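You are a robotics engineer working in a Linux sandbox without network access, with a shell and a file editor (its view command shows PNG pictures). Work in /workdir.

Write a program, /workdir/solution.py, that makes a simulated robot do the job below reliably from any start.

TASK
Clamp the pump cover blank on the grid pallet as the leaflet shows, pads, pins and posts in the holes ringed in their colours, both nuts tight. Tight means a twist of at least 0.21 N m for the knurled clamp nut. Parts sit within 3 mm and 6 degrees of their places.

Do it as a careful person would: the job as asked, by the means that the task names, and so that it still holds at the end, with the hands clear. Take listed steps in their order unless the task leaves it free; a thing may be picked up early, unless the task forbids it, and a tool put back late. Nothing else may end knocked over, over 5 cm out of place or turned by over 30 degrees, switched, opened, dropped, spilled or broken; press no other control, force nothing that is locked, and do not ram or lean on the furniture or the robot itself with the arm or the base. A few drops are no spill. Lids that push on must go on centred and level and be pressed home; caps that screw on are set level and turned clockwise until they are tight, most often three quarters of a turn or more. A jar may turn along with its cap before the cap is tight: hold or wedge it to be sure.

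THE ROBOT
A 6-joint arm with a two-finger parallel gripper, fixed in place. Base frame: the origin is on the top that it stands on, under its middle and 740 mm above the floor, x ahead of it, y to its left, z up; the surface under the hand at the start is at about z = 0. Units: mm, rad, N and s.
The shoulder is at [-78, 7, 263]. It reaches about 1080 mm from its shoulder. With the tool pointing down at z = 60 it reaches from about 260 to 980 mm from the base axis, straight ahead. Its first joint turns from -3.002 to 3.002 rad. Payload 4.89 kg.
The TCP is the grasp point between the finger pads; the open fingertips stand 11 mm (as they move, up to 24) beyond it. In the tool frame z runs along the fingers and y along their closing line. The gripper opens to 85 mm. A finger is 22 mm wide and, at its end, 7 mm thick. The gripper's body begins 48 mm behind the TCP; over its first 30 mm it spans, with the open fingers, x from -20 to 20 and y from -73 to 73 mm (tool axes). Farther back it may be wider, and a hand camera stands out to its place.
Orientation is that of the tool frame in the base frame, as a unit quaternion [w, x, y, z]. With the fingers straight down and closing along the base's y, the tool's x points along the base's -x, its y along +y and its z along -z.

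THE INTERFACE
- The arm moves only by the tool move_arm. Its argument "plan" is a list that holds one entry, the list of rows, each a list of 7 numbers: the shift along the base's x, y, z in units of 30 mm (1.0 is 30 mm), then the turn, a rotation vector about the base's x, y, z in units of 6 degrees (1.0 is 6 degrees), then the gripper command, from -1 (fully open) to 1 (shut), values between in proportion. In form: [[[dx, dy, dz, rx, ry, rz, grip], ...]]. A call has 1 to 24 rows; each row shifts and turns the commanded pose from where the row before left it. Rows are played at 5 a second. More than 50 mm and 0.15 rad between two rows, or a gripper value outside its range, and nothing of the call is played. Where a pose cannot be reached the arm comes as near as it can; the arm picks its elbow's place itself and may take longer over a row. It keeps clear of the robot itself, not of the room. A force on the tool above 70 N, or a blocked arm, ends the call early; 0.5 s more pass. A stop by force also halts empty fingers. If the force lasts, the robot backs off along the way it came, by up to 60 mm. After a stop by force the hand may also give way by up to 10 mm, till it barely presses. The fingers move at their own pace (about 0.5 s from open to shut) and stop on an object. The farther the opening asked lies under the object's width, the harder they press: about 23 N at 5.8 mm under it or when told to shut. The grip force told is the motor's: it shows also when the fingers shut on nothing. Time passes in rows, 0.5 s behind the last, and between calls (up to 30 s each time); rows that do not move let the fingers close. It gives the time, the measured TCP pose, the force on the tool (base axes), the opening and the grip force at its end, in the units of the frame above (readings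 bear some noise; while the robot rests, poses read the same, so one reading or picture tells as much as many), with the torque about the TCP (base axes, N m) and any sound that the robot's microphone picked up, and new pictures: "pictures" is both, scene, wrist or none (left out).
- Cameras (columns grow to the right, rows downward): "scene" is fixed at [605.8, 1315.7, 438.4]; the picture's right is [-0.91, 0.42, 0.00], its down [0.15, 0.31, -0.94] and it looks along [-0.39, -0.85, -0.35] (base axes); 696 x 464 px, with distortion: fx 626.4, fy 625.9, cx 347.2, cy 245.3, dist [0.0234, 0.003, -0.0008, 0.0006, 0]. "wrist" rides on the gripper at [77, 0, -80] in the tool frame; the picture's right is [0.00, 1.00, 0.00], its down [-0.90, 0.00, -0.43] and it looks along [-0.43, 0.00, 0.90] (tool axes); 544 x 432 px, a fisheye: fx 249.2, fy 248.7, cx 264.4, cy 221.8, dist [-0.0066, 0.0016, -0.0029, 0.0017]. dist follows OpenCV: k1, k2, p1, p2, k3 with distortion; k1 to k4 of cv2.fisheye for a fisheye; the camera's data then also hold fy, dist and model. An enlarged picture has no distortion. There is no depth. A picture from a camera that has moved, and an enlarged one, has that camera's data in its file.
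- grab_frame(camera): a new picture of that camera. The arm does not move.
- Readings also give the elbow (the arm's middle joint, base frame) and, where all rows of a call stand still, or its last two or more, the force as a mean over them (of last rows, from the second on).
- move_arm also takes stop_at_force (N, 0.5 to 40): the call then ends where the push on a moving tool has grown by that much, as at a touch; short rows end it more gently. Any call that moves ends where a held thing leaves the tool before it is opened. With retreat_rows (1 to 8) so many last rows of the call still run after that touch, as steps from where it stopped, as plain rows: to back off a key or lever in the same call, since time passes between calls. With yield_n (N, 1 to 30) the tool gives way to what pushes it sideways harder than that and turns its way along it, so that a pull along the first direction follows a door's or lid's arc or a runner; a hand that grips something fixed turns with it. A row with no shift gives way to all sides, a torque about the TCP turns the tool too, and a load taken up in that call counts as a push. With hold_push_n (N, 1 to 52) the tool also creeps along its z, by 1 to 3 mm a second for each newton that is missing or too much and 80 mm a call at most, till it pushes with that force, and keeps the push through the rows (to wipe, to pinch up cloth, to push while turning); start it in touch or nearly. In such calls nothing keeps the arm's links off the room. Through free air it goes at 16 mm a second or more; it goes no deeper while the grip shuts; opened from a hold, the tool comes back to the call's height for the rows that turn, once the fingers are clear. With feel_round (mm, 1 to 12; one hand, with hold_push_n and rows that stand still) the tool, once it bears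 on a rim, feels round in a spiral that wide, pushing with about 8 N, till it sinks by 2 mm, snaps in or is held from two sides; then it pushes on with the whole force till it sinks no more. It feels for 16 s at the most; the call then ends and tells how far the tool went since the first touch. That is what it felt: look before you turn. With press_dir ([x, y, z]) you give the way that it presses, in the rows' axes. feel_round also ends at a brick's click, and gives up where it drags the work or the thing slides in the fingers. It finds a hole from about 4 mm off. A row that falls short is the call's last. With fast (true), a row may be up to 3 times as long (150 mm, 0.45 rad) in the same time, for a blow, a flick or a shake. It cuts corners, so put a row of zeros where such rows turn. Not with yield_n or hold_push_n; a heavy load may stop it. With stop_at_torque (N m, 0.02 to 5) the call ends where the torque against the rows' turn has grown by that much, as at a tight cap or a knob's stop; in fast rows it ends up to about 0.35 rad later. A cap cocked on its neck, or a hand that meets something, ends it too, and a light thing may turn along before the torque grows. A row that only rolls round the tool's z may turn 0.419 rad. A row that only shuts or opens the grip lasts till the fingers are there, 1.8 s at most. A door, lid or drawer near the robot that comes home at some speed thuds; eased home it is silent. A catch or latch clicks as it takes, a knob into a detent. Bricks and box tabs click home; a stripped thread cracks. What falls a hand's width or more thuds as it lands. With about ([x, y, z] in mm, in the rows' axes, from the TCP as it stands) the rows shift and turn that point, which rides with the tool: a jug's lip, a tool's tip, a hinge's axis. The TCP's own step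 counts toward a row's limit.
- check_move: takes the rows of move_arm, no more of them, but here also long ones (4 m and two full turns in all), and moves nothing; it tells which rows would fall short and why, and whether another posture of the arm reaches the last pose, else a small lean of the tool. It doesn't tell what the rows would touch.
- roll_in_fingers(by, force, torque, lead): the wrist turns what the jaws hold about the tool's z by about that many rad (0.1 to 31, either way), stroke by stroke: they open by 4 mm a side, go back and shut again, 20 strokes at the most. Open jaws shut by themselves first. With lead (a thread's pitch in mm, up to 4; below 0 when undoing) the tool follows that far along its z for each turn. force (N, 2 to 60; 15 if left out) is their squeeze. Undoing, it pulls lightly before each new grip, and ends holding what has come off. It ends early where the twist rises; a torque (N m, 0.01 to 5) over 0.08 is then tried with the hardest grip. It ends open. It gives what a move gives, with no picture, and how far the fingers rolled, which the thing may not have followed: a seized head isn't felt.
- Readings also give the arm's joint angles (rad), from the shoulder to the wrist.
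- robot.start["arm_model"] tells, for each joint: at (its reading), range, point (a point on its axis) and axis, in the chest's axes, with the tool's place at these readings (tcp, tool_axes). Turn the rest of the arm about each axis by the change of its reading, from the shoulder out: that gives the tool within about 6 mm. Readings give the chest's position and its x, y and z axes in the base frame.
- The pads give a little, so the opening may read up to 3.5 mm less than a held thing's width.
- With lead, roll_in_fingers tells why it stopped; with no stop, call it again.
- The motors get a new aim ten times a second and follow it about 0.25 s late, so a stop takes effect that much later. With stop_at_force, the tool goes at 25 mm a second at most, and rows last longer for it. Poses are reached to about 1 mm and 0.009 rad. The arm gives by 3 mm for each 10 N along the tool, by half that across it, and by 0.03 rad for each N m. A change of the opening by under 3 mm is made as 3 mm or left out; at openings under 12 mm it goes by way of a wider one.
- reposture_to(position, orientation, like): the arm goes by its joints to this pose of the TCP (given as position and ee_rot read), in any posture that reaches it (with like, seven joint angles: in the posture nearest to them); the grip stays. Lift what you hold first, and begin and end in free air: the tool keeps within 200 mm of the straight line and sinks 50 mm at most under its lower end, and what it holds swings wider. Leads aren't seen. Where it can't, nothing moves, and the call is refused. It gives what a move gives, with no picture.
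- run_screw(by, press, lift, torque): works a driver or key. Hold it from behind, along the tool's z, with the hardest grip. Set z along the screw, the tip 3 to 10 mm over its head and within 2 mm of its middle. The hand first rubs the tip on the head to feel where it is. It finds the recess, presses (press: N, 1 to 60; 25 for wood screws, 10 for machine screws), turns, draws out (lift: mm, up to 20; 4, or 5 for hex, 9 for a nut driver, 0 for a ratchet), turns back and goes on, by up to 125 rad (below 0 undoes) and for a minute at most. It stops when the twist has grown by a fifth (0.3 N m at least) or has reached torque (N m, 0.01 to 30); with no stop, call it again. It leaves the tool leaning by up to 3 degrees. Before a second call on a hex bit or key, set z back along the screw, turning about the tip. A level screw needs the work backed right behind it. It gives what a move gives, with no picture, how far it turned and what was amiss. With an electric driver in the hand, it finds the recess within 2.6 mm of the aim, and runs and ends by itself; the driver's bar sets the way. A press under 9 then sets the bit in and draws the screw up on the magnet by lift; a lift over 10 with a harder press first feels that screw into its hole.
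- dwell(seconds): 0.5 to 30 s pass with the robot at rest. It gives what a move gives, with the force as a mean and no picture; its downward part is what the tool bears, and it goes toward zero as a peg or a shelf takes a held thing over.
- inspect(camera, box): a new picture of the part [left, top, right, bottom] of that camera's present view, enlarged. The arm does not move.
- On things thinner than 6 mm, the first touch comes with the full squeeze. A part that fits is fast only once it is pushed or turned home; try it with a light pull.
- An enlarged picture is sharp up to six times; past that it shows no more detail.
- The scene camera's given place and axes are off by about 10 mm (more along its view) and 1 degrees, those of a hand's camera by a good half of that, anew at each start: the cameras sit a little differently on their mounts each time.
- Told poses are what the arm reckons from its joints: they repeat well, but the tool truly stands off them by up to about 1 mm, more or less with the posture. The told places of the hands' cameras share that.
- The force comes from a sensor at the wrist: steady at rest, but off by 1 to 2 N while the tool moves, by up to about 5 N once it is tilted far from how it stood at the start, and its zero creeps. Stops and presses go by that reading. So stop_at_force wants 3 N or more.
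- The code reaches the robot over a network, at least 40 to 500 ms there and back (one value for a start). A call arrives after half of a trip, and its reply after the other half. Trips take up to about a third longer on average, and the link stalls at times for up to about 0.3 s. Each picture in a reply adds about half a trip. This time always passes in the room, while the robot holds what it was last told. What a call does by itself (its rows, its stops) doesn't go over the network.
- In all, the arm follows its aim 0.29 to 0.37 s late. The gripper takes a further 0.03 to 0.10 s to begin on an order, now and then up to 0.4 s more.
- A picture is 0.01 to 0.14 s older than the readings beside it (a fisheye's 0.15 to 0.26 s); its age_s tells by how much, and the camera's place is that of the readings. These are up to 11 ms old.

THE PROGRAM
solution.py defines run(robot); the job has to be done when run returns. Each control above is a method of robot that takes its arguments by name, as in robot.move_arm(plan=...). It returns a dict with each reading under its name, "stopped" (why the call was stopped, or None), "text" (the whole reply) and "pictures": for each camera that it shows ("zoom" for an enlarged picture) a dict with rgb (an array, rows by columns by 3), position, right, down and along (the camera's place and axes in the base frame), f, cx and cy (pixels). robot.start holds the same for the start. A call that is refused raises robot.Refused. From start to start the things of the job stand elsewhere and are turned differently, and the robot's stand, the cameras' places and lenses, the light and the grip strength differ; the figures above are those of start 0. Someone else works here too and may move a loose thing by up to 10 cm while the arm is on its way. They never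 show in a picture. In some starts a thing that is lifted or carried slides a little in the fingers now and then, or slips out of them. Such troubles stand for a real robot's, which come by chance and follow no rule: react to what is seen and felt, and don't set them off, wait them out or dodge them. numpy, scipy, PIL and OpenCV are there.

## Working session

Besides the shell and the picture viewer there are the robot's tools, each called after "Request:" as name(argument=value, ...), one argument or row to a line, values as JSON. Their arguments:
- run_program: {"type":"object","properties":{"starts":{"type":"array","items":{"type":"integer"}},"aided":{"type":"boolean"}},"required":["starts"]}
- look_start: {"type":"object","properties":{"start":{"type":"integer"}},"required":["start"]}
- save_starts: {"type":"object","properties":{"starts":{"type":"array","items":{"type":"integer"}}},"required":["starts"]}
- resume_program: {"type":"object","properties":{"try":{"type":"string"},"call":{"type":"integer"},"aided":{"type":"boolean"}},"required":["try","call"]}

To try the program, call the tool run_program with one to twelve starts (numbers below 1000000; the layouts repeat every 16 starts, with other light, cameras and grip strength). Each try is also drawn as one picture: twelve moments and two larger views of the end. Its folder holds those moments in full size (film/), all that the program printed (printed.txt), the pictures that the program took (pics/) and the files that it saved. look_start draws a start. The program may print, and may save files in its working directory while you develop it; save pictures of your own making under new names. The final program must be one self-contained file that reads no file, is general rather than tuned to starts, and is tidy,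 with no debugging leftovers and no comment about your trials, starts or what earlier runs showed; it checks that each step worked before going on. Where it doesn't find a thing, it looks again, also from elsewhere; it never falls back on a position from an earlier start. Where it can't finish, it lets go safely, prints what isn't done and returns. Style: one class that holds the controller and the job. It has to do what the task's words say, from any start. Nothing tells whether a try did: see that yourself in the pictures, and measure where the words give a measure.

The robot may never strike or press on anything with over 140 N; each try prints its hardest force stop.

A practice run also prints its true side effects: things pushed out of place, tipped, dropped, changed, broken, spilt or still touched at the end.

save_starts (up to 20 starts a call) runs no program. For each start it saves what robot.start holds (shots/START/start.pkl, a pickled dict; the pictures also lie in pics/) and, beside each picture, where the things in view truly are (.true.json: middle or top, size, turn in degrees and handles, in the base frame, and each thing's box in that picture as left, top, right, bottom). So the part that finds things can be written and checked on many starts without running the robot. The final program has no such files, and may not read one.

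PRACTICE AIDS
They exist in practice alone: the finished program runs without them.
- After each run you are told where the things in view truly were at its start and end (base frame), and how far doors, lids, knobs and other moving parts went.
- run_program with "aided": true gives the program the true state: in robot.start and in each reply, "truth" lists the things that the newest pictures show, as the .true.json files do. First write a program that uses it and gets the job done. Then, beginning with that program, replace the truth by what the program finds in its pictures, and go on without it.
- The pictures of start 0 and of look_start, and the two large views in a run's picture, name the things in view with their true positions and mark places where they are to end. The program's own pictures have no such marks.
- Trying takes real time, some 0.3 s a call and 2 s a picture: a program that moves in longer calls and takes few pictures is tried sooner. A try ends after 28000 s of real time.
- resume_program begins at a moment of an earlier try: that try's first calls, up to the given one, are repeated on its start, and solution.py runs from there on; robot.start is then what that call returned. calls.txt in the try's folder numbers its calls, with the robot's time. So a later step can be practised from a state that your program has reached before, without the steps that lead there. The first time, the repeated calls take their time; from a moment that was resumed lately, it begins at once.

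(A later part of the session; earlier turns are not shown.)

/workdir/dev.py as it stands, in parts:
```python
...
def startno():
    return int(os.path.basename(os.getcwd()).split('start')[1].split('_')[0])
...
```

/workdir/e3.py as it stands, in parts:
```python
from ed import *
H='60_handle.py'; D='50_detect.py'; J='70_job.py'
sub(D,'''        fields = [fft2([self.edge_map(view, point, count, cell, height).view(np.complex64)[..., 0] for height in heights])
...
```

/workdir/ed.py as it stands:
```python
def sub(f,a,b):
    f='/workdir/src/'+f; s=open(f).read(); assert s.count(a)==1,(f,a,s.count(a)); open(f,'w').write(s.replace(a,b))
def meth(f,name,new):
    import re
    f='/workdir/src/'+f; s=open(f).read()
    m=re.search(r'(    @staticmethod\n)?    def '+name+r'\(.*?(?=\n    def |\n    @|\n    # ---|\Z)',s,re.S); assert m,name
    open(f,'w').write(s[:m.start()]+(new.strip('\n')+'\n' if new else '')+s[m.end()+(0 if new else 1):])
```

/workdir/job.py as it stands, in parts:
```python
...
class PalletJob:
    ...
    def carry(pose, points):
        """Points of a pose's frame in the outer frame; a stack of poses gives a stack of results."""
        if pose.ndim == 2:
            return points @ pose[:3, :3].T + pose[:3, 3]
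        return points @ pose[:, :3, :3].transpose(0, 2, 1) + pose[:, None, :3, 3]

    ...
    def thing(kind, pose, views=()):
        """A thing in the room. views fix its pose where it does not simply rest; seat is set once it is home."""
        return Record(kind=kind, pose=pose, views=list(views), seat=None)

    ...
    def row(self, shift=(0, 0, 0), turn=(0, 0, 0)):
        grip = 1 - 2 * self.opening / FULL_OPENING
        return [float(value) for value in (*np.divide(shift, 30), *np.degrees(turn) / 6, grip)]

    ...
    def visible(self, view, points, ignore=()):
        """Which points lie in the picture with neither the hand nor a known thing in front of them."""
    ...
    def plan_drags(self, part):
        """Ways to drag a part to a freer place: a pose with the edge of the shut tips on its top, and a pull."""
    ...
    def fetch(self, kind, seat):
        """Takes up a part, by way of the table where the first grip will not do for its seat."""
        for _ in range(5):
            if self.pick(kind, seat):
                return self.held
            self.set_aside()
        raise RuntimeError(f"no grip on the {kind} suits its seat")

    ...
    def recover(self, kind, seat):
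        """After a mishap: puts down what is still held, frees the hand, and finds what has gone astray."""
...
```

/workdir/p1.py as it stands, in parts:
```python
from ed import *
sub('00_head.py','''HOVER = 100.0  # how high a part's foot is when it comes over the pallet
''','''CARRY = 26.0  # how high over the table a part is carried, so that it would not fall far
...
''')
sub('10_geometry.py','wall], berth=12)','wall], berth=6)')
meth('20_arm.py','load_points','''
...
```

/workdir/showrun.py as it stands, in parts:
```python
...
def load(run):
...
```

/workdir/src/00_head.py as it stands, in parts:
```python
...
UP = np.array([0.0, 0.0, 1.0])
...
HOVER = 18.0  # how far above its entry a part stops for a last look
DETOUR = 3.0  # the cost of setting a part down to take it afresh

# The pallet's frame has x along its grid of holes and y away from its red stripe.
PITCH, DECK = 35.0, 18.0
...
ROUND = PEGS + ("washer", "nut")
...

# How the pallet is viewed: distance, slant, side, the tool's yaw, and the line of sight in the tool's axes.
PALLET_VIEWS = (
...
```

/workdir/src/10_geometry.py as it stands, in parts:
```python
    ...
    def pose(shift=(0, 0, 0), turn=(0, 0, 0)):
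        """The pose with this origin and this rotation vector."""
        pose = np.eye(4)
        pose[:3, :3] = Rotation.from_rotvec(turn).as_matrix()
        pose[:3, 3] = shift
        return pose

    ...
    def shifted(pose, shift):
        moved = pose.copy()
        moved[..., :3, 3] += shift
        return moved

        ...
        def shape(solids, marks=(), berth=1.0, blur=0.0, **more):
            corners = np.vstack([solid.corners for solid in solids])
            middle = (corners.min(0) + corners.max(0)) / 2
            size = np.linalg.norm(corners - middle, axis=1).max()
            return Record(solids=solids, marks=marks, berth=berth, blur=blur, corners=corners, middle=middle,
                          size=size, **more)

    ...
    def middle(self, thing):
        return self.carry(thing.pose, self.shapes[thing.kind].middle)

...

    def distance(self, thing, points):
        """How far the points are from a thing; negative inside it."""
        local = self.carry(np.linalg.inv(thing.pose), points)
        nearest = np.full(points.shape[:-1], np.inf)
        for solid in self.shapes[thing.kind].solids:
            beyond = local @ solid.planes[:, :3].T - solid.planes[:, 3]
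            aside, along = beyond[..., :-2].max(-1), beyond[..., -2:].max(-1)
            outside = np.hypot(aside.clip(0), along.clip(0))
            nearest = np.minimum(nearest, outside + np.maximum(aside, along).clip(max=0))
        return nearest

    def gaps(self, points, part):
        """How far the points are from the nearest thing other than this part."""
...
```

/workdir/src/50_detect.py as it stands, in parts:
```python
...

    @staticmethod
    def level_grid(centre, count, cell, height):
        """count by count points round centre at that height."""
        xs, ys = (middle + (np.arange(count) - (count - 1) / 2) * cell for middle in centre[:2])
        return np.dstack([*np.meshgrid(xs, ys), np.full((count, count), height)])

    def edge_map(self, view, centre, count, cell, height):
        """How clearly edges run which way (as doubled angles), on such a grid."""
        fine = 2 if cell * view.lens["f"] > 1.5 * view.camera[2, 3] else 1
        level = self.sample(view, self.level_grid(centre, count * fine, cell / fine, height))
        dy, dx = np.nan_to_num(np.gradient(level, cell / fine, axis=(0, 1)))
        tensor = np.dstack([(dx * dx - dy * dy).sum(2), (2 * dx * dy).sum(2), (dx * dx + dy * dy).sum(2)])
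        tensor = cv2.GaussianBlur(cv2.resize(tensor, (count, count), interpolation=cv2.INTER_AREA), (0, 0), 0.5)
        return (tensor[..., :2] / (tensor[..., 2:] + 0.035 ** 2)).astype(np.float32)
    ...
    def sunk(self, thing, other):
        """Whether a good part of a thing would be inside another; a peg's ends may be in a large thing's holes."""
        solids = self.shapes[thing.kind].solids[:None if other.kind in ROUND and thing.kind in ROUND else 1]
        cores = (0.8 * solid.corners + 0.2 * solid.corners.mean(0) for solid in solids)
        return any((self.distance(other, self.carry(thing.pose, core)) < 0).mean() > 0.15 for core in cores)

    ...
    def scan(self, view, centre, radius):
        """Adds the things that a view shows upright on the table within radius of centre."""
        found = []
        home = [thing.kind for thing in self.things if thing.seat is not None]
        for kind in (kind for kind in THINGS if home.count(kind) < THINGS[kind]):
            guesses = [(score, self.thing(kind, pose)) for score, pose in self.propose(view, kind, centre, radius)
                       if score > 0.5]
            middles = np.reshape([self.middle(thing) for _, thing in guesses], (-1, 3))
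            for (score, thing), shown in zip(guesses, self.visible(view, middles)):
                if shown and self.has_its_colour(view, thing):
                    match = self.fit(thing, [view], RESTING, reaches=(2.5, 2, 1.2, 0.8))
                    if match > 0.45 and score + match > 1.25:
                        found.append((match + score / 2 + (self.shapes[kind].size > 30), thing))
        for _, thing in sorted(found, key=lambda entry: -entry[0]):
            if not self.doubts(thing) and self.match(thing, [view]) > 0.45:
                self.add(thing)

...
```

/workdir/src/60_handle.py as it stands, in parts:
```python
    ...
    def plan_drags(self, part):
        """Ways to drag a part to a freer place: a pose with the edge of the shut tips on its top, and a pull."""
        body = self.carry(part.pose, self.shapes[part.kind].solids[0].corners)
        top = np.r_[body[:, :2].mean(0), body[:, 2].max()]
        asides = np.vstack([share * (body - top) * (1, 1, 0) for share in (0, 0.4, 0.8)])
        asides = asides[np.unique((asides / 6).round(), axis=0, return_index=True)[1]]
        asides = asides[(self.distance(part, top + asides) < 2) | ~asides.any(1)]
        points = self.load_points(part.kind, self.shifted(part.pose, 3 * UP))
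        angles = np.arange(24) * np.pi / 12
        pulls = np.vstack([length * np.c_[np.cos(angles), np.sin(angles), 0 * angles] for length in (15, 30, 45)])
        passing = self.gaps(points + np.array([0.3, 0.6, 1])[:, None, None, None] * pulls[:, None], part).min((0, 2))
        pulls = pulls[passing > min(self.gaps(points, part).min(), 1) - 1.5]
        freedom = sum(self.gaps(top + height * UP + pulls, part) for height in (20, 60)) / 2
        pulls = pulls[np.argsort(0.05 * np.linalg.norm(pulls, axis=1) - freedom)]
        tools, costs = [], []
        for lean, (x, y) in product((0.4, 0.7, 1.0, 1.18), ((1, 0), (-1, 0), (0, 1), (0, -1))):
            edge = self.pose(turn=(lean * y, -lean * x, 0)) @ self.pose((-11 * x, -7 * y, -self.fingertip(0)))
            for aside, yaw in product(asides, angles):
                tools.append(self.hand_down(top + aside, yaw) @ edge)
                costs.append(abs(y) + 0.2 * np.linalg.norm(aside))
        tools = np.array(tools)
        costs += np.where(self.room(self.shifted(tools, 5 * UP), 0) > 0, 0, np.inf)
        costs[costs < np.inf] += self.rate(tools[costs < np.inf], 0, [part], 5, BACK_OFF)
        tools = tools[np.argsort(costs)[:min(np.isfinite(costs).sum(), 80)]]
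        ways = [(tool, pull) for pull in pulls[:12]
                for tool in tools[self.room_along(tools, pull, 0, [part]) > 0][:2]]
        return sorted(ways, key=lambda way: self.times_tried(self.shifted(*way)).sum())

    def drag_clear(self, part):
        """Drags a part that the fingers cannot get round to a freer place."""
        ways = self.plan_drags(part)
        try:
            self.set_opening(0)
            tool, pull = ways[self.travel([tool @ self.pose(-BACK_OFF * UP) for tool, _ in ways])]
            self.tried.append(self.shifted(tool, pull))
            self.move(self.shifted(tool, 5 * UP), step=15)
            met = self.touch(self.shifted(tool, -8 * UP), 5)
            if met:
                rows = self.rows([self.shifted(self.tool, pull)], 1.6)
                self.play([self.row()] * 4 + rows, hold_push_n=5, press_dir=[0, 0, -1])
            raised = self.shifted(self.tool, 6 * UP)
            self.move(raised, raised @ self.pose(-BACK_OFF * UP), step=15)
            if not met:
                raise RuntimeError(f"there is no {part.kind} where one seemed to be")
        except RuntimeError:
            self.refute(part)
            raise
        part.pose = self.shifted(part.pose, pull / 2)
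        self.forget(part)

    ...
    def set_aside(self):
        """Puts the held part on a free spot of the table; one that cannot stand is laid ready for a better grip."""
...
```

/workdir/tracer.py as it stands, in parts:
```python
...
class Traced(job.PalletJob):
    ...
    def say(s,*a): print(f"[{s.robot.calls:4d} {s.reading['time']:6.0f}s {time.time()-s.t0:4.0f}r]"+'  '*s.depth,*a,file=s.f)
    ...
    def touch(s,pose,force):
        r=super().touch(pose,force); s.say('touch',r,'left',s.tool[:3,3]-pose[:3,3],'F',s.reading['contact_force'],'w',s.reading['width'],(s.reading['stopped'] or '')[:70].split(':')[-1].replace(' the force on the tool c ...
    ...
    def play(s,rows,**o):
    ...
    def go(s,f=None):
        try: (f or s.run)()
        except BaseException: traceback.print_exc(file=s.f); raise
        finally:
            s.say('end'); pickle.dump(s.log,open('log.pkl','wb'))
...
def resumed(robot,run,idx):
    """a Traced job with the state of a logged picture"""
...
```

Request:
run_program(
  starts=[49,50,51,58,59,60,61,62],
  aided=true,
)

```text
start 49: the program crashed; ended at 200 s after 83 calls; force stops 0; side effects: none; picture: runs/037_start49/film.png
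truly, at the start (base frame, mm): rest pad middle [517.0, -271.0, 16.0], turned -83.0 degrees; rest pad middle [569.0, -23.0, 16.0], turned -171.0 degrees; rest pad middle [719.0, -331.0, 16.0], turned 64.0 degrees; locating pin middle [652.0, -276.0, 24.0], turned 10.0 degrees; locating pin middle [610.0, -282.0, 24.0], turned 120.0 degrees; heel post middle [612.0, -72.0, 26.0], turned -6.0 degrees; heel post middle [479.0, -20.0, 26.0], turned 4.0 degrees; pump cover blank middle [197.0, -204.0, 17.0], turned -177.0 degrees; clamp arm middle [139.0, -421.0, 8.0], turned 179.0 degrees; thick washer middle [252.0, -338.0, 5.0], turned -65.0 degrees; clamp arm middle [74.0, -269.0, 8.0], turned 2.0 degrees; thick washer middle [274.0, -280.0, 5.0], turned -162.0 degrees; knurled clamp nut middle [441.0, -323.0, 7.0], turned -91.0 degrees; knurled clamp nut middle [347.0, -25.0, 7.0], turned 178.0 degrees; grid pallet middle [450.0, -172.0, 42.0], turned 180.0 degrees; pin holder middle [710.0, -200.0, 9.0], turned 180.0 degrees
truly, at the end (base frame, mm): rest pad middle [517.0, -271.0, 16.0], turned -83.0 degrees; rest pad middle [569.0, -23.0, 16.0], turned -171.0 degrees; rest pad middle [719.0, -331.0, 16.0], turned 64.0 degrees; locating pin middle [652.0, -276.0, 24.0], turned 10.0 degrees; locating pin middle [610.0, -282.0, 24.0], turned 120.0 degrees; heel post middle [612.0, -72.0, 26.0], turned -6.0 degrees; heel post middle [479.0, -20.0, 26.0], turned 4.0 degrees; pump cover blank middle [350.0, -305.0, 17.0], turned -150.0 degrees; clamp arm middle [139.0, -421.0, 8.0], turned 179.0 degrees; thick washer middle [252.0, -338.0, 5.0], turned -65.0 degrees; clamp arm middle [74.0, -269.0, 8.0], turned 2.0 degrees; thick washer middle [274.0, -280.0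, 5.0], turned -162.0 degrees; knurled clamp nut middle [441.0, -323.0, 7.0], turned -91.0 degrees; knurled clamp nut middle [347.0, -25.0, 7.0], turned 178.0 degrees; grid pallet middle [450.0, -172.0, 42.0], turned 180.0 degrees; pallet leaflet middle [481.0, -496.0, 133.0], turned 177.0 degrees
Traceback (most recent call last):
  File "solution.py", line 32, in run
    t.go(f)
    ~~~~^^^
  File "/workdir/tracer.py", line 67, in go
    try: (f or s.run)()
         ~~~~~~~~~~~~^^
  File "solution.py", line 18, in f
    tool=tools[t.travel([w@t.pose(-70*UP) for w in tools])]
               ~~~~~~~~^^^^^^^^^^^^^^^^^^^^^^^^^^^^^^^^^^^
  File "/workdir/job.py", line 550, in travel
    raise RuntimeError("no free way leads there")
RuntimeError: no free way leads there

start 50: the program crashed; ended at 399 s after 131 calls; force stops 0; side effects: none; picture: runs/037_start50/film.png
truly, at the start (base frame, mm): rest pad middle [460.0, -61.0, 16.0], turned -27.0 degrees; rest pad middle [725.0, -31.0, 16.0], turned 10.0 degrees; rest pad middle [654.0, -299.0, 16.0], turned -55.0 degrees; locating pin middle [514.0, -268.0, 24.0], turned 97.0 degrees; locating pin middle [598.0, -258.0, 24.0], turned -98.0 degrees; heel post middle [757.0, -273.0, 9.0], turned -13.0 degrees; heel post middle [806.0, -72.0, 26.0], turned 84.0 degrees; pump cover blank middle [270.0, -90.0, 17.0], turned -145.0 degrees; clamp arm middle [304.0, -316.0, 8.0], turned -159.0 degrees; thick washer middle [147.0, -437.0, 5.0], turned -24.0 degrees; clamp arm middle [166.0, -122.0, 8.0], turned -85.0 degrees; thick washer middle [294.0, -231.0, 5.0], turned -166.0 degrees; knurled clamp nut middle [552.0, -316.0, 7.0], turned -69.0 degrees; knurled clamp nut middle [195.0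, -271.0, 7.0], turned 156.0 degrees; pallet leaflet middle [543.0, -476.0, 133.0], turned 178.0 degrees; grid pallet middle [500.0, -172.0, 42.0], turned 180.0 degrees
truly, at the end (base frame, mm): rest pad middle [460.0, -61.0, 16.0], turned -27.0 degrees; rest pad middle [725.0, -31.0, 16.0], turned 10.0 degrees; rest pad middle [654.0, -299.0, 16.0], turned -55.0 degrees; locating pin middle [514.0, -268.0, 24.0], turned 97.0 degrees; locating pin middle [598.0, -258.0, 24.0], turned -98.0 degrees; heel post middle [757.0, -273.0, 9.0], turned -13.0 degrees; heel post middle [806.0, -72.0, 26.0], turned 84.0 degrees; pump cover blank middle [270.0, -90.0, 17.0], turned -145.0 degrees; clamp arm middle [304.0, -316.0, 8.0], turned -159.0 degrees; thick washer middle [147.0, -437.0, 5.0], turned -24.0 degrees; clamp arm middle [166.0, -122.0, 8.0], turned -85.0 degrees; thick washer middle [294.0, -231.0, 5.0], turned -166.0 degrees; knurled clamp nut middle [552.0, -316.0, 7.0], turned -69.0 degrees; knurled clamp nut middle [195.0, -271.0, 7.0], turned 156.0 degrees; pallet leaflet middle [543.0, -476.0, 133.0], turned 178.0 degrees
Traceback (most recent call last):
  File "solution.py", line 32, in run
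    t.go(f)
    ~~~~^^^
  File "/workdir/tracer.py", line 67, in go
    try: (f or s.run)()
         ~~~~~~~~~~~~^^
  File "solution.py", line 12, in f
    x=[x for x in t.things if x.kind=='blank'][0]
      ~~~~~~~~~~~~~~~~~~~~~~~~~~~~~~~~~~~~~~~~^^^
IndexError: list index out of range

start 51: the program ran to its end; ended at 389 s after 147 calls; force stops 0; side effects: none; picture: runs/037_start51/film.png
truly, at the start (base frame, mm): rest pad middle [720.0, -79.0, 16.0], turned 41.0 degrees; rest pad middle [608.0, -340.0, 16.0], turned 40.0 degrees; rest pad middle [766.0, -128.0, 16.0], turned 3.0 degrees; locating pin middle [562.0, -320.0, 24.0], turned 89.0 degrees; locating pin middle [828.0, -148.0, 24.0], turned -34.0 degrees; heel post middle [907.0, -245.0, 26.0], turned -44.0 degrees; heel post middle [658.0, -354.0, 26.0], turned -173.0 degrees; pump cover blank middle [235.0, -236.0, 17.0], turned -155.0 degrees; clamp arm middle [168.0, -485.0, 8.0], turned -129.0 degrees; thick washer middle [522.0, -359.0, 5.0], turned -141.0 degrees; clamp arm middle [108.0, -244.0, 8.0], turned -54.0 degrees; thick washer middle [431.0, -126.0, 5.0], turned 103.0 degrees; knurled clamp nut middle [329.0, -255.0, 7.0], turned -98.0 degrees; knurled clamp nut middle [377.0, -91.0, 7.0], turned -16.0 degrees; grid pallet middle [500.0, -222.0, 42.0], turned 180.0 degrees; pallet leaflet middle [502.0, -529.0, 133.0], turned -173.0 degrees
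truly, at the end (base frame, mm): rest pad middle [720.0, -79.0, 16.0], turned 41.0 degrees; rest pad middle [608.0, -340.0, 16.0], turned 40.0 degrees; rest pad middle [766.0, -128.0, 16.0], turned 3.0 degrees; locating pin middle [562.0, -320.0, 24.0], turned 89.0 degrees; locating pin middle [828.0, -148.0, 24.0], turned -34.0 degrees; heel post middle [907.0, -245.0, 26.0], turned -44.0 degrees; heel post middle [658.0, -354.0, 26.0], turned -173.0 degrees; pump cover blank middle [240.0, -336.0, 17.0], turned -180.0 degrees; clamp arm middle [168.0, -485.0, 8.0], turned -129.0 degrees; thick washer middle [522.0, -359.0, 5.0], turned -141.0 degrees; clamp arm middle [361.0, -355.0, 8.0], turned -150.0 degrees; thick washer middle [431.0, -126.0, 5.0], turned 103.0 degrees; knurled clamp nut middle [329.0, -255.0, 7.0], turned -98.0 degrees; knurled clamp nut middle [377.0, -91.0, 7.0], turned -16.0 degrees; pallet leaflet middle [502.0, -529.0, 133.0], turned -173.0 degrees; grid pallet middle [500.0, -222.0, 42.0], turned 180.0 degrees
setback RuntimeError('the arm is no longer where it was')
setback RuntimeError('the arm had to be dragged clear')

start 58: the program ran to its end; ended at 532 s after 185 calls; force stops 0; side effects: none; picture: runs/037_start58/film.png
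truly, at the start (base frame, mm): rest pad middle [856.0, -55.0, 16.0], turned 108.0 degrees; rest pad middle [553.0, -305.0, 16.0], turned -97.0 degrees; rest pad middle [594.0, -331.0, 16.0], turned -20.0 degrees; locating pin middle [610.0, -274.0, 24.0], turned 93.0 degrees; locating pin middle [635.0, -310.0, 24.0], turned -105.0 degrees; heel post middle [771.0, -13.0, 26.0], turned 133.0 degrees; heel post middle [542.0, -259.0, 26.0], turned 113.0 degrees; pump cover blank middle [279.0, -96.0, 17.0], turned 167.0 degrees; clamp arm middle [168.0, -70.0, 8.0], turned -98.0 degrees; thick washer middle [424.0, -290.0, 5.0], turned -68.0 degrees; clamp arm middle [201.0, -427.0, 8.0], turned -131.0 degrees; thick washer middle [483.0, -62.0, 5.0], turned 92.0 degrees; knurled clamp nut middle [478.0, -286.0, 7.0], turned 133.0 degrees; knurled clamp nut middle [265.0, -232.0, 7.0], turned 171.0 degrees; pallet leaflet middle [467.0, -465.0, 133.0], turned 180.0 degrees; grid pallet middle [500.0, -172.0, 42.0], turned 180.0 degrees
truly, at the end (base frame, mm): rest pad middle [856.0, -55.0, 16.0], turned 108.0 degrees; rest pad middle [553.0, -305.0, 16.0], turned -97.0 degrees; rest pad middle [594.0, -331.0, 16.0], turned -20.0 degrees; locating pin middle [610.0, -274.0, 24.0], turned 93.0 degrees; locating pin middle [635.0, -310.0, 24.0], turned -105.0 degrees; heel post middle [771.0, -13.0, 26.0], turned 133.0 degrees; heel post middle [542.0, -259.0, 26.0], turned 113.0 degrees; pump cover blank middle [320.0, -304.0, 17.0], turned 150.0 degrees; clamp arm middle [146.0, -119.0, 8.0], turned -98.0 degrees; thick washer middle [424.0, -290.0, 5.0], turned -68.0 degrees; clamp arm middle [201.0, -427.0, 8.0], turned -131.0 degrees; thick washer middle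 [483.0, -62.0, 5.0], turned 92.0 degrees; knurled clamp nut middle [478.0, -286.0, 7.0], turned 133.0 degrees; knurled clamp nut middle [265.0, -232.0, 7.0], turned 171.0 degrees; grid pallet middle [500.0, -172.0, 42.0], turned 180.0 degrees; pallet leaflet middle [467.0, -465.0, 133.0], turned 180.0 degrees
setback RuntimeError('the arm is no longer where it was')
setback RuntimeError('the arm had to be dragged clear')
setback RuntimeError('the arm had to be dragged clear')
setback RuntimeError('the arm had to be dragged clear')
setback RuntimeError('the arm had to be dragged clear')
setback RuntimeError('the arm had to be dragged clear')

start 59: the program crashed; ended at 200 s after 90 calls; force stops 0; side effects: none; picture: runs/037_start59/film.png
truly, at the start (base frame, mm): rest pad middle [886.0, -241.0, 16.0], turned -86.0 degrees; rest pad middle [578.0, 13.0, 16.0], turned 143.0 degrees; rest pad middle [729.0, -397.0, 16.0], turned -179.0 degrees; locating pin middle [781.0, -333.0, 24.0], turned 139.0 degrees; locating pin middle [636.0, -265.0, 24.0], turned -86.0 degrees; heel post middle [691.0, -37.0, 26.0], turned -142.0 degrees; heel post middle [286.0, -226.0, 26.0], turned 175.0 degrees; pump cover blank middle [232.0, -124.0, 17.0], turned -139.0 degrees; clamp arm middle [212.0, -280.0, 8.0], turned 88.0 degrees; thick washer middle [589.0, -292.0, 5.0], turned -131.0 degrees; clamp arm middle [81.0, -263.0, 8.0], turned -87.0 degrees; thick washer middle [449.0, -281.0, 5.0], turned 26.0 degrees; knurled clamp nut middle [198.0, -422.0, 7.0], turned 15.0 degrees; knurled clamp nut middle [133.0, -269.0, 7.0], turned -79.0 degrees; pallet leaflet middle [473.0, -479.0, 133.0], turned 178.0 degrees; grid pallet middle [500.0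, -172.0, 42.0], turned 180.0 degrees
truly, at the end (base frame, mm): rest pad middle [886.0, -241.0, 16.0], turned -86.0 degrees; rest pad middle [578.0, 13.0, 16.0], turned 143.0 degrees; rest pad middle [729.0, -397.0, 16.0], turned -179.0 degrees; locating pin middle [781.0, -333.0, 24.0], turned 139.0 degrees; locating pin middle [636.0, -265.0, 24.0], turned -86.0 degrees; heel post middle [691.0, -37.0, 26.0], turned -142.0 degrees; heel post middle [286.0, -226.0, 26.0], turned 175.0 degrees; pump cover blank middle [340.0, -305.0, 17.0], turned -136.0 degrees; clamp arm middle [212.0, -280.0, 8.0], turned 88.0 degrees; thick washer middle [589.0, -292.0, 5.0], turned -131.0 degrees; clamp arm middle [81.0, -263.0, 8.0], turned -87.0 degrees; thick washer middle [449.0, -281.0, 5.0], turned 26.0 degrees; knurled clamp nut middle [198.0, -422.0, 7.0], turned 15.0 degrees; knurled clamp nut middle [133.0, -269.0, 7.0], turned -79.0 degrees; pallet leaflet middle [473.0, -479.0, 133.0], turned 178.0 degrees; grid pallet middle [500.0, -172.0, 42.0], turned 180.0 degrees
Traceback (most recent call last):
  File "solution.py", line 32, in run
    t.go(f)
    ~~~~^^^
  File "/workdir/tracer.py", line 67, in go
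    try: (f or s.run)()
         ~~~~~~~~~~~~^^
  File "solution.py", line 18, in f
    tool=tools[t.travel([w@t.pose(-70*UP) for w in tools])]
               ~~~~~~~~^^^^^^^^^^^^^^^^^^^^^^^^^^^^^^^^^^^
  File "/workdir/job.py", line 550, in travel
    raise RuntimeError("no free way leads there")
RuntimeError: no free way leads there

start 60: the program did not end by itself; ended at 246 s after 89 calls; force stops 0; side effects: none; picture: runs/037_start60/film.png
truly, at the start (base frame, mm): rest pad middle [486.0, -101.0, 16.0], turned -134.0 degrees; rest pad middle [532.0, -309.0, 16.0], turned 58.0 degrees; rest pad middle [710.0, -367.0, 16.0], turned 18.0 degrees; locating pin middle [568.0, -380.0, 24.0], turned -115.0 degrees; locating pin middle [613.0, -118.0, 24.0], turned 163.0 degrees; heel post middle [549.0, -228.0, 13.0], turned -42.0 degrees; heel post middle [665.0, -384.0, 26.0], turned 13.0 degrees; pump cover blank middle [195.0, -220.0, 17.0], turned -169.0 degrees; clamp arm middle [101.0, -401.0, 8.0], turned 178.0 degrees; thick washer middle [321.0, -354.0, 5.0], turned 134.0 degrees; clamp arm middle [75.0, -239.0, 8.0], turned 167.0 degrees; thick washer middle [470.0, -354.0, 5.0], turned -118.0 degrees; knurled clamp nut middle [228.0, -380.0, 7.0], turned 169.0 degrees; knurled clamp nut middle [390.0, -324.0, 7.0], turned 147.0 degrees; grid pallet middle [400.0, -222.0, 42.0], turned 180.0 degrees; pallet leaflet middle [375.0, -520.0, 133.0], turned 180.0 degrees
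truly, at the end (base frame, mm): rest pad middle [486.0, -101.0, 16.0], turned -134.0 degrees; rest pad middle [532.0, -309.0, 16.0], turned 58.0 degrees; rest pad middle [710.0, -367.0, 16.0], turned 18.0 degrees; locating pin middle [568.0, -380.0, 24.0], turned -115.0 degrees; locating pin middle [613.0, -118.0, 24.0], turned 163.0 degrees; heel post middle [549.0, -228.0, 13.0], turned -42.0 degrees; heel post middle [665.0, -384.0, 26.0], turned 13.0 degrees; pump cover blank middle [195.0, -220.0, 17.0], turned -169.0 degrees; clamp arm middle [101.0, -401.0, 8.0], turned 178.0 degrees; thick washer middle [321.0, -354.0, 5.0], turned 134.0 degrees; clamp arm middle [75.0, -239.0, 8.0], turned 167.0 degrees; thick washer middle [470.0, -354.0, 5.0], turned -118.0 degrees; knurled clamp nut middle [228.0, -380.0, 7.0], turned 169.0 degrees; knurled clamp nut middle [390.0, -324.0, 7.0], turned 147.0 degrees; pallet leaflet middle [375.0, -520.0, 133.0], turned 180.0 degrees

start 61: the program ran to its end; ended at 524 s after 178 calls; force stops 0; side effects: none; picture: runs/037_start61/film.png
truly, at the start (base frame, mm): rest pad middle [584.0, -69.0, 16.0], turned 12.0 degrees; rest pad middle [832.0, -269.0, 16.0], turned 61.0 degrees; rest pad middle [661.0, -352.0, 16.0], turned 147.0 degrees; locating pin middle [454.0, -126.0, 24.0], turned 132.0 degrees; locating pin middle [403.0, -387.0, 24.0], turned -69.0 degrees; heel post middle [576.0, -359.0, 26.0], turned 113.0 degrees; heel post middle [754.0, -334.0, 26.0], turned -29.0 degrees; pump cover blank middle [196.0, -178.0, 17.0], turned -147.0 degrees; clamp arm middle [83.0, -263.0, 8.0], turned -124.0 degrees; thick washer middle [373.0, -338.0, 5.0], turned 7.0 degrees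; clamp arm middle [-52.0, -277.0, 8.0], turned -177.0 degrees; thick washer middle [220.0, -427.0, 5.0], turned 177.0 degrees; knurled clamp nut middle [492.0, -390.0, 7.0], turned -31.0 degrees; knurled clamp nut middle [203.0, -293.0, 7.0], turned -21.0 degrees; pallet leaflet middle [467.0, -528.0, 133.0], turned -179.0 degrees
truly, at the end (base frame, mm): rest pad middle [584.0, -69.0, 16.0], turned 12.0 degrees; rest pad middle [832.0, -269.0, 16.0], turned 61.0 degrees; rest pad middle [661.0, -352.0, 16.0], turned 147.0 degrees; locating pin middle [454.0, -126.0, 24.0], turned 132.0 degrees; locating pin middle [403.0, -387.0, 24.0], turned -69.0 degrees; heel post middle [576.0, -359.0, 26.0], turned 113.0 degrees; heel post middle [754.0, -334.0, 26.0], turned -29.0 degrees; pump cover blank middle [279.0, -355.0, 17.0], turned -150.0 degrees; clamp arm middle [46.0, -220.0, 8.0], turned -156.0 degrees; thick washer middle [373.0, -338.0, 5.0], turned 7.0 degrees; clamp arm middle [-52.0, -277.0, 8.0], turned -177.0 degrees; thick washer middle [220.0, -427.0, 5.0], turned 177.0 degrees; knurled clamp nut middle [492.0, -390.0, 7.0], turned -31.0 degrees; knurled clamp nut middle [203.0, -293.0, 7.0], turned -21.0 degrees; grid pallet middle [400.0, -222.0, 42.0], turned 180.0 degrees
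setback RuntimeError('the arm is no longer where it was')
setback RuntimeError('the arm had to be dragged clear')
setback RuntimeError('the arm had to be dragged clear')
setback RuntimeError('the arm had to be dragged clear')
setback RuntimeError('the arm had to be dragged clear')
setback RuntimeError('the arm had to be dragged clear')

start 62: the program did not end by itself; ended at 158 s after 65 calls; force stops 0; side effects: none; picture: runs/037_start62/film.png
truly, at the start (base frame, mm): rest pad middle [465.0, -72.0, 16.0], turned 62.0 degrees; rest pad middle [477.0, -132.0, 16.0], turned -11.0 degrees; rest pad middle [832.0, -176.0, 16.0], turned -38.0 degrees; locating pin middle [752.0, -105.0, 24.0], turned -151.0 degrees; locating pin middle [568.0, -397.0, 24.0], turned 163.0 degrees; heel post middle [594.0, -303.0, 26.0], turned 162.0 degrees; heel post middle [602.0, -123.0, 26.0], turned 126.0 degrees; pump cover blank middle [219.0, -192.0, 17.0], turned 178.0 degrees; clamp arm middle [236.0, -298.0, 8.0], turned -89.0 degrees; thick washer middle [389.0, -356.0, 5.0], turned -104.0 degrees; clamp arm middle [7.0, -280.0, 8.0], turned 137.0 degrees; thick washer middle [537.0, -344.0, 5.0], turned 68.0 degrees; knurled clamp nut middle [130.0, -346.0, 7.0], turned 11.0 degrees; knurled clamp nut middle [224.0, -422.0, 7.0], turned 4.0 degrees; pallet leaflet middle [485.0, -544.0, 133.0], turned 178.0 degrees; grid pallet middle [450.0, -222.0, 42.0], turned 180.0 degrees
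truly, at the end (base frame, mm): rest pad middle [465.0, -72.0, 16.0], turned 62.0 degrees; rest pad middle [477.0, -132.0, 16.0], turned -11.0 degrees; rest pad middle [832.0, -176.0, 16.0], turned -38.0 degrees; locating pin middle [752.0, -105.0, 24.0], turned -151.0 degrees; locating pin middle [568.0, -397.0, 24.0], turned 163.0 degrees; heel post middle [594.0, -303.0, 26.0], turned 162.0 degrees; heel post middle [602.0, -123.0, 26.0], turned 126.0 degrees; pump cover blank middle [219.0, -192.0, 17.0], turned 178.0 degrees; clamp arm middle [236.0, -298.0, 8.0], turned -89.0 degrees; thick washer middle [389.0, -356.0, 5.0], turned -104.0 degrees; clamp arm middle [7.0, -280.0, 8.0], turned 137.0 degrees; thick washer middle [537.0, -344.0, 5.0], turned 68.0 degrees; knurled clamp nut middle [130.0, -346.0, 7.0], turned 11.0 degrees; knurled clamp nut middle [224.0, -422.0, 7.0], turned 4.0 degrees; grid pallet middle [450.0, -222.0, 42.0], turned 180.0 degrees
```

```bash
cd /workdir; for s in 50 58 61 51 49 59; do echo == $s; cut -c1-170 runs/037_start$s/trace.txt | grep -v 'search  *$\|under_plate\|find_again\|recover\|File\|~~\|^    [a-z]*[=.(]\|try:' | awk -v s=$s 's==50||/sabotage/{m=1} m' | head -40; done; free -m
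```

```text
== 50
[   0      0s    0r] find_pallet
[   4      5s   15r] view_leaflet
[  14     25s   40r] measure_pallet
[  54    114s  203r]   add pad [ 655.06 -298.58   16.43] tilt 0 m0.00 pic17 err [1.06 0.42 0.43] tilt 0
[  54    114s  203r]   add pad [460.45 -61.83  16.44] tilt 0 m0.00 pic17 err [ 0.45 -0.83  0.44] tilt 0
[  54    114s  203r]   add pin [ 598.83 -258.3    23.74] tilt 0 m0.00 pic17 err [ 0.83 -0.3  -0.26] tilt 0
[  54    114s  204r]   add pin [ 514.4  -267.91   23.76] tilt 0 m0.00 pic17 err [ 0.4   0.09 -0.24] tilt 0
[  54    114s  204r]   add washer [ 295.41 -230.92    4.86] tilt 0 m0.00 pic17 err [ 1.41  0.08 -0.14] tilt 0
[  54    114s  204r]   add nut [ 551.94 -314.86    6.75] tilt 0 m0.00 pic17 err [-0.06  1.14 -0.25] tilt 0
[  54    114s  204r]   add pad [269.8  -89.69  16.45] tilt 0 m0.00 pic17 err [-190.2   -28.69    0.45] tilt 0
[  57    126s  246r]   add holder [ 793.52 -209.23    8.56] tilt 0 m0.00 pic18 
[  57    126s  246r]   add pad [725.84 -31.26  16.43] tilt 0 m0.00 pic18 err [ 0.84 -0.26  0.43] tilt 0
[  57    126s  246r]   add post [806.55 -71.86  25.74] tilt 0 m0.00 pic18 err [ 0.55  0.14 -0.26] tilt 0
[  57    126s  252r]   examine post 
[  66    144s  316r]     add post [ 757.47 -272.44    8.89] tilt 90 m0.00 pic21 err [ 0.47  0.56 -0.11] tilt 90
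[  70    166s  338r]   add arm [ 165.81 -123.06    7.99] tilt 0 m0.00 pic22 err [-0.19 -1.06 -0.01] tilt 0
[  70    166s  338r]   add washer [ 147.18 -437.02    4.86] tilt 0 m0.00 pic22 err [ 0.18 -0.02 -0.14] tilt 0
[  70    166s  338r]   add nut [ 195.8  -271.34    6.76] tilt 0 m0.00 pic22 err [ 0.8  -0.34 -0.24] tilt 0
[  97    266s  492r]   add arm [ 304.56 -316.29    8.  ] tilt 0 m0.00 pic29 err [ 0.56 -0.29  0.  ] tilt 0
Traceback (most recent call last):
IndexError: list index out of range
[ 131    399s  660r] end
== 58
[  81    183s  328r] sabotage 24 23
[  86    197s  335r] touch True left [ 0.64 -0.15  7.57] F [-0.3, 1.4, 3.0] w 0.0 e
[  90    210s  350r] PUSHED [([131.0, -123.0, 8.0], -98.0), ([201.0, -427.0, 8.0], -131.0)]
[  95    218s  363r] !! look_again RuntimeError('the arm is no longer where it was')
[ 101    235s  399r]       add arm [ 130.18 -123.53    7.99] tilt 0 m0.00 pic25 err [-0.82 -0.53 -0.01] tilt 0
[ 101    235s  403r] drag_clear arm
[ 106    256s  418r]   touch True left [-0.14  0.03  7.75] F [0.6, 1.4, 3.7] w 0.0 e
[ 109    267s  425r] !! pick RuntimeError('the arm had to be dragged clear')
[ 121    306s  482r]       add arm [ 134.22 -123.53    7.91] tilt 0 m0.00 pic29 err [-1.78 -0.53 -0.09] tilt 0
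[ 121    306s  483r] drag_clear arm
[ 127    327s  499r]   touch True left [0.06 0.35 7.63] F [-0.2, 1.4, 2.5] w 0.0 e
[ 130    337s  505r] !! pick RuntimeError('the arm had to be dragged clear')
[ 142    377s  556r]       add arm [ 137.81 -122.37    7.89] tilt 0 m0.00 pic33 err [-2.19 -1.37 -0.11] tilt 0
[ 142    377s  557r] drag_clear arm
[ 147    397s  574r]   touch True left [-0.31  0.04  7.48] F [-0.1, 0.6, 2.2] w 0.0 e
[ 150    407s  580r] !! pick RuntimeError('the arm had to be dragged clear')
[ 162    448s  628r]       add arm [ 139.99 -122.65    7.93] tilt 0 m0.00 pic37 err [-1.01 -0.65 -0.07] tilt 0
[ 162    448s  629r] drag_clear arm
[ 167    468s  645r]   touch True left [-0.2   0.11  7.65] F [-0.1, 1.0, 1.7] w 0.0 e
[ 170    478s  651r] !! pick RuntimeError('the arm had to be dragged clear')
[ 177    498s  674r]       add arm [ 144.54 -119.7     7.99] tilt 0 m0.00 pic39 err [-0.46 -1.7  -0.01] tilt 0
[ 177    498s  677r] drag_clear arm
[ 182    522s  696r]   touch True left [0.29 0.58 5.64] F [-0.3, 1.2, 1.9] w 0.0 e
[ 185    532s  701r] !! pick RuntimeError('the arm had to be dragged clear')
[ 185    532s  701r] end
== 61
[  82    195s  316r] sabotage 24 24
[  87    210s  324r] touch False left [0. 0. 0.] F [-1.3, 0.6, -0.2] w 0.0 
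[  92    224s  335r] PUSHED [([53.0, -193.0, 8.0], -155.0), ([-52.0, -277.0, 8.0], -177.0)]
[  97    232s  348r] !! look_again RuntimeError('the arm is no longer where it was')
[ 103    251s  389r]       add arm [  54.57 -192.62    8.01] tilt 0 m0.00 pic24 err [1.57 0.38 0.01] tilt 0
[ 103    251s  396r] drag_clear arm
[ 108    272s  409r]   touch True left [-0.61  0.3   7.58] F [-2.4, 1.7, 0.7] w 0.0 e
[ 111    283s  415r] !! pick RuntimeError('the arm had to be dragged clear')
[ 121    313s  458r]       add arm [  53.99 -196.29    7.99] tilt 0 m0.00 pic27 err [ 0.99 -0.29 -0.01] tilt 0
[ 121    313s  462r] drag_clear arm
[ 127    339s  480r]   touch True left [ 0.72 -0.01  7.59] F [-3.0, 1.3, 0.2] w 0.0 e
[ 130    350s  487r] !! pick RuntimeError('the arm had to be dragged clear')
[ 140    380s  527r]       add arm [  51.66 -204.7     8.01] tilt 0 m0.00 pic30 err [ 0.66 -0.7   0.01] tilt 0
[ 140    380s  532r] drag_clear arm
[ 145    403s  547r]   touch True left [0.06 0.17 5.64] F [-2.8, 0.9, 0.2] w 0.0 e
[ 148    413s  552r] !! pick RuntimeError('the arm had to be dragged clear')
[ 151    418s  563r]       add arm [  50.6  -208.22    8.  ] tilt 0 m0.00 pic31 err [ 0.6   0.78 -0.  ] tilt 0
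[ 151    418s  566r] drag_clear arm
[ 156    441s  584r]   touch True left [0.33 0.68 7.59] F [-2.5, 0.8, 0.0] w 0.0 e
[ 159    451s  590r] !! pick RuntimeError('the arm had to be dragged clear')
[ 169    483s  632r]       add arm [  48.22 -216.55    7.94] tilt 0 m0.00 pic34 err [ 0.22 -0.55 -0.06] tilt 0
[ 169    483s  639r] drag_clear arm
[ 175    513s  661r]   touch True left [ 0.58 -0.31  7.25] F [-2.2, 0.8, 0.0] w 0.0 e
[ 178    524s  667r] !! pick RuntimeError('the arm had to be dragged clear')
[ 178    524s  667r] end
== 51
[  85    203s  371r] sabotage 24 24
[  91    220s  380r] touch True left [-0.81 -1.08  7.39] F [-0.3, 4.9, -3.1] w 0.0 e
[  95    233s  394r] PUSHED [([168.0, -485.0, 8.0], -129.0), ([87.0, -182.0, 8.0], -54.0)]
[ 101    247s  410r] !! look_again RuntimeError('the arm is no longer where it was')
[ 112    285s  474r]       add arm [  87.15 -184.04    7.97] tilt 0 m0.00 pic27 err [ 0.15 -2.04 -0.03] tilt 0
[ 112    285s  478r] drag_clear arm
[ 118    311s  495r]   touch True left [-0.37  0.31  7.61] F [-0.2, 4.4, -2.9] w 0.0 e
[ 121    322s  505r] !! pick RuntimeError('the arm had to be dragged clear')
[ 124    326s  515r]       add washer [ 103.19 -251.32    4.85] tilt 0 m0.00 pic28 err [-327.81 -125.32   -0.15] tilt 0
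[ 128    341s  535r]       add arm [  86.86 -229.11    7.98] tilt 0 m0.00 pic29 err [-0.14 -1.11 -0.02] tilt 0
[ 134    361s  553r] again arm pic30 tilt 0 err [ 0.05 -0.73 -0.06] tilt 0
[ 136    368s  556r] touch False left [0. 0. 0.] F [-0.5, 2.8, -1.8] w 33.8 
[ 137    370s  557r] shut w 22.0 lean 29.0 at [ 104.02 -251.31   28.69] griplean 29.0
[ 138    372s  558r] GOT IT
[ 138    372s  558r] set_aside
[ 142    380s  566r]   grip [0. 0. 0.] [0. 0. 0.] err [-0.61 -0.2  -1.17] tilt 0
[ 144    384s  569r]   touch True left [ 1.06 -0.32  8.73] F [0.9, 1.3, -2.2] w 22.0 e
[ 147    389s  571r] end
== 49
[  82    195s  339r] sabotage 24 24
Traceback (most recent call last):
RuntimeError: no free way leads there
[  83    200s  407r] end
== 59
[  89    194s  352r] sabotage 24 10
Traceback (most recent call last):
RuntimeError: no free way leads there
[  90    200s  390r] end
               total        used        free      shared  buff/cache   available
Mem:            3984         340        3525          13         340        3644
Swap:              0           0           0
```

```bash
cd /workdir; cat > t_u3.py <<'E'
import os; os.environ['OMP_NUM_THREADS']='1'
from showrun import *
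np.set_printoptions(precision=2,suppress=True,linewidth=200)
for run,i,p,yaw in (('037_start61',24,(54,-193),25),('037_start58',25,(131,-123),82),('037_start51',27,(87,-182),126)):
    j,at,log=load(run); v=at(i)
    arm=j.thing('arm',P((*p,0),np.radians(yaw)*UP)); j.things.append(arm); j.reading['width']=0
    w=j.plan_drags(arm)
    for tool,pull in w[:2]:
        print(run,'tip',j.carry(np.linalg.inv(arm.pose),j.carry(tool,np.array([0,0,24.4]))),'x',tool[:3,0],'z',tool[:3,2],pull)
E
python3 t_u3.py; sed -n 100,112p runs/037_start61/calls.txt
```

```text
037_start61 tip [-8.49 -4.73 26.19] x [-0.1   0.37  0.92] z [-0.24  0.89 -0.38] [ -0. -45.   0.]
037_start61 tip [-14.89  -4.73  26.19] x [-0.1   0.37  0.92] z [-0.24  0.89 -0.38] [ -0. -45.   0.]
037_start58 tip [-4.61 -0.31 26.19] x [-0.38  0.    0.92] z [-0.92  0.   -0.38] [45.  0.  0.]
037_start58 tip [-0.19 -4.71 26.19] x [-0.38  0.    0.92] z [-0.92  0.   -0.38] [45.  0.  0.]
037_start51 tip [-12.27   6.37  26.19] x [0.   0.38 0.92] z [ 0.    0.92 -0.38] [ -0. -45.   0.]
037_start51 tip [-18.67   6.37  26.19] x [0.   0.38 0.92] z [ 0.    0.92 -0.38] [ -0. -45.   0.]
100 238.4 s inspect
101 245.7 s check_move
102 250.9 s move_arm
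103 251.0 s inspect
104 262.8 s move_arm
105 263.2 s check_move
106 268.6 s move_arm
107 270.6 s move_arm
108 272.2 s move_arm
109 277.8 s move_arm
110 280.5 s move_arm
111 282.7 s move_arm
112 283.0 s check_move
```

```bash
cd /workdir; python3 - <<'E'
from ed import *
meth('10_geometry.py','distance','''    def distance(self, thing, points):
        """How far the points are from a thing; negative inside it."""
        local = self.carry(np.linalg.inv(thing.pose), points.reshape(-1, 3))
        nearest = np.full(len(local), np.inf)
        for solid, first in product(self.shapes[thing.kind].solids, range(0, len(local), 4000)):
            batch = slice(first, first + 4000)
            beyond = local[batch] @ solid.planes[:, :3].T - solid.planes[:, 3]
            aside, along = beyond[:, :-2].max(1), beyond[:, -2:].max(1)
            outside = np.hypot(aside.clip(0), along.clip(0))
            nearest[batch] = np.minimum(nearest[batch], outside + np.maximum(aside, along).clip(max=0))
        return nearest.reshape(points.shape[:-1])
''')
sub('60_handle.py',"asides = asides[np.unique((asides / 6).round(), axis=0, return_index=True)[1]]","asides = asides[np.unique((5 * asides / self.shapes[part.kind].size).round(), axis=0, return_index=True)[1]]")
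sub('60_handle.py',"""            met = self.touch(self.shifted(tool, -8 * UP), 5)
""","""            push = DRAG_PUSH + self.reading["contact_force"][2]
            met = self.touch(self.shifted(tool, -8 * UP), 5)
""")
sub('60_handle.py',"self.play([self.row()] * 4 + rows, hold_push_n=5, press_dir=[0, 0, -1])","self.play([self.row()] * 6 + rows, hold_push_n=max(push, 1), press_dir=[0, 0, -1])")
sub('00_head.py',"DETOUR = 3.0  # the cost of setting a part down to take it afresh\n","DETOUR = 3.0  # the cost of setting a part down to take it afresh\nDRAG_PUSH = 8.0  # how hard the tips bear on a part that they drag, over what the sensor reads in free air\n")
sub('50_detect.py',"""            for (score, thing), shown in zip(guesses, self.visible(view, middles)):
""","""            small = [other for other in self.things if self.may_oust(kind, other)]
            for (score, thing), shown in zip(guesses, self.visible(view, middles, small)):
""")
meth('50_detect.py','add','''    @staticmethod
    def may_oust(kind, other):
        """Whether another thing is a small loose one, which may be no more than a hole in a thing of this kind."""
        return kind not in ROUND and other.kind in ROUND and other.seat is None

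    def add(self, thing):
        """Takes a thing into the list unless it would be inside a known one that it may not oust."""
        def apart(other):
            return not self.sunk(thing, other) and not self.sunk(other, thing)

        if all(apart(other) or self.may_oust(thing.kind, other) for other in self.things):
            self.things = [*filter(apart, self.things), thing]
''')
E
./build.sh; cat > t_50.py <<'E'
import os; os.environ['OMP_NUM_THREADS']='1'
from showrun import *
j,at,log=load('037_start50')
for i in range(17,len(log)):
    v=at(i); n=[t.kind for t in j.things]
    if not j.visible(v,np.array([[270,-90,40.]]))[0]: continue
    c=j.carry(v.camera,np.array([0,0,1.])); d=c-v.camera[:3,3]; ctr=v.camera[:3,3]-d*v.camera[2,3]/d[2]
    j.scan(v,np.array([300,-120,8.]),150); print(i,n.count('pad'),[(t.kind,j.middle(t).round().tolist()) for t in j.things if np.linalg.norm(t.pose[:2,3]-(270,-90))<30])
E
python3 t_50.py; python3 t_v.py 037_start50:17,22,23,24:pad; cat > solution.py <<'E'
import sys
sys.path.insert(0,'/workdir')
import tracer, numpy as np
def run(robot):
    n=tracer.startno()
    t,steps=tracer.resumed(robot,f'037_start{n}',{58:25,61:24}[n])
    kind,seat=[s for s in steps if s[0]=='arm'][0]
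    p,yaw={58:((130.2,-123.5),82),61:((54.5,-192.6),25)}[n]
    t.things=[x for x in t.things if x.kind!='arm' or np.linalg.norm(x.pose[:2,3]-p)>30]
    for x in t.things:
        if x.kind=='arm': x.seat=np.linalg.inv(t.pallet.pose)@x.pose
    t.things.append(t.thing('arm',t.pose((*p,0),(0,0,np.radians(yaw)))))
    def f():
        for attempt in range(4):
            try:
                if attempt: t.recover(kind,seat)
                t.fetch(kind,seat); t.say('GOT IT'); t.set_aside(); return
            except t.mishaps as e: print('setback',repr(e))
    t.go(f)
E
```

```text
1727 job.py
17 0 [('pad', [270.0, -90.0, 16.0])]
22 4 [('pad', [270.0, -90.0, 16.0])]
23 4 [('blank', [270.0, -90.0, 17.0])]
30 4 [('pad', [270.0, -90.0, 16.0])]
31 4 [('blank', [270.0, -90.0, 17.0])]
34 4 [('blank', [271.0, -90.0, 17.0])]
37 4 [('blank', [270.0, -90.0, 17.0])]
```

View /workdir/t.png

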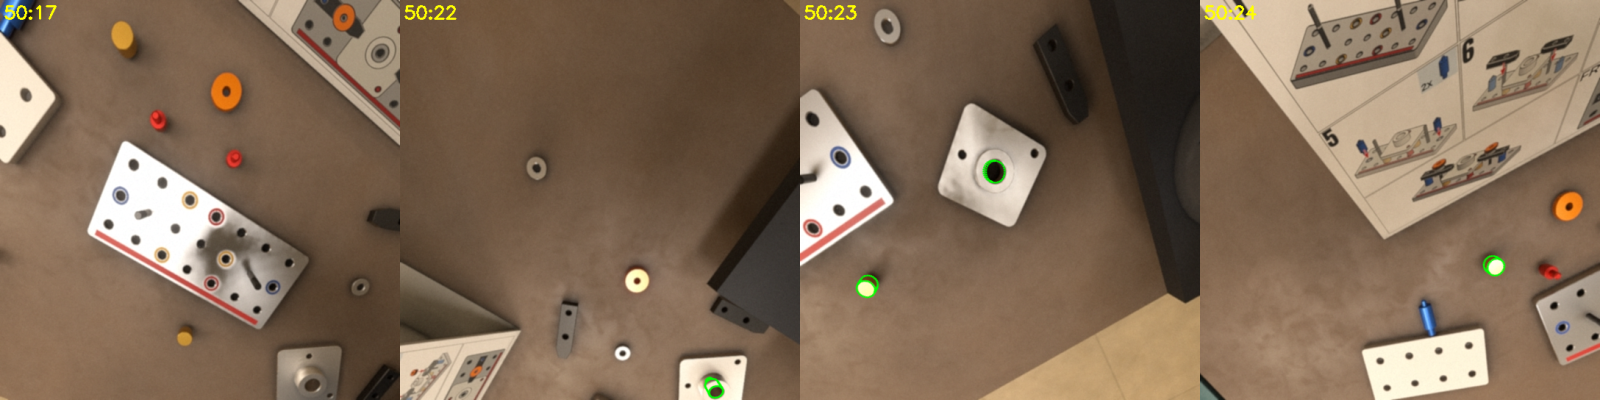

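Request:
resume_program(
  try="037_start61",
  call=103,
  aided=true,
)

```text
start 61: the program ran to its end; ended at 457 s after 68 calls; force stops 0; side effects: none; picture: runs/038_start61/film.png
truly, at the start (base frame, mm): rest pad middle [584.0, -69.0, 16.0], turned 12.0 degrees; rest pad middle [832.0, -269.0, 16.0], turned 61.0 degrees; rest pad middle [661.0, -352.0, 16.0], turned 147.0 degrees; locating pin middle [454.0, -126.0, 24.0], turned 132.0 degrees; locating pin middle [403.0, -387.0, 24.0], turned -69.0 degrees; heel post middle [576.0, -359.0, 26.0], turned 113.0 degrees; heel post middle [754.0, -334.0, 26.0], turned -29.0 degrees; pump cover blank middle [196.0, -178.0, 17.0], turned -147.0 degrees; clamp arm middle [83.0, -263.0, 8.0], turned -124.0 degrees; thick washer middle [373.0, -338.0, 5.0], turned 7.0 degrees; clamp arm middle [-52.0, -277.0, 8.0], turned -177.0 degrees; thick washer middle [220.0, -427.0, 5.0], turned 177.0 degrees; knurled clamp nut middle [492.0, -390.0, 7.0], turned -31.0 degrees; knurled clamp nut middle [203.0, -293.0, 7.0], turned -21.0 degrees; pallet leaflet middle [467.0, -528.0, 133.0], turned -179.0 degrees
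truly, at the end (base frame, mm): rest pad middle [584.0, -69.0, 16.0], turned 12.0 degrees; rest pad middle [832.0, -269.0, 16.0], turned 61.0 degrees; rest pad middle [661.0, -352.0, 16.0], turned 147.0 degrees; locating pin middle [454.0, -126.0, 24.0], turned 132.0 degrees; locating pin middle [403.0, -387.0, 24.0], turned -69.0 degrees; heel post middle [576.0, -359.0, 26.0], turned 113.0 degrees; heel post middle [754.0, -334.0, 26.0], turned -29.0 degrees; pump cover blank middle [279.0, -355.0, 17.0], turned -150.0 degrees; clamp arm middle [138.0, -375.0, 8.0], turned -90.0 degrees; thick washer middle [373.0, -338.0, 5.0], turned 7.0 degrees; clamp arm middle [-52.0, -277.0, 8.0], turned -177.0 degrees; thick washer middle [220.0, -427.0, 5.0], turned 177.0 degrees; knurled clamp nut middle [492.0, -390.0, 7.0], turned -31.0 degrees; knurled clamp nut middle [203.0, -293.0, 7.0], turned -21.0 degrees; grid pallet middle [400.0, -222.0, 42.0], turned 180.0 degrees; pallet leaflet middle [467.0, -528.0, 133.0], turned -179.0 degrees
setback RuntimeError('the arm had to be dragged clear')
setback RuntimeError('the arm had to be dragged clear')
setback RuntimeError('the arm had to be dragged clear')
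```

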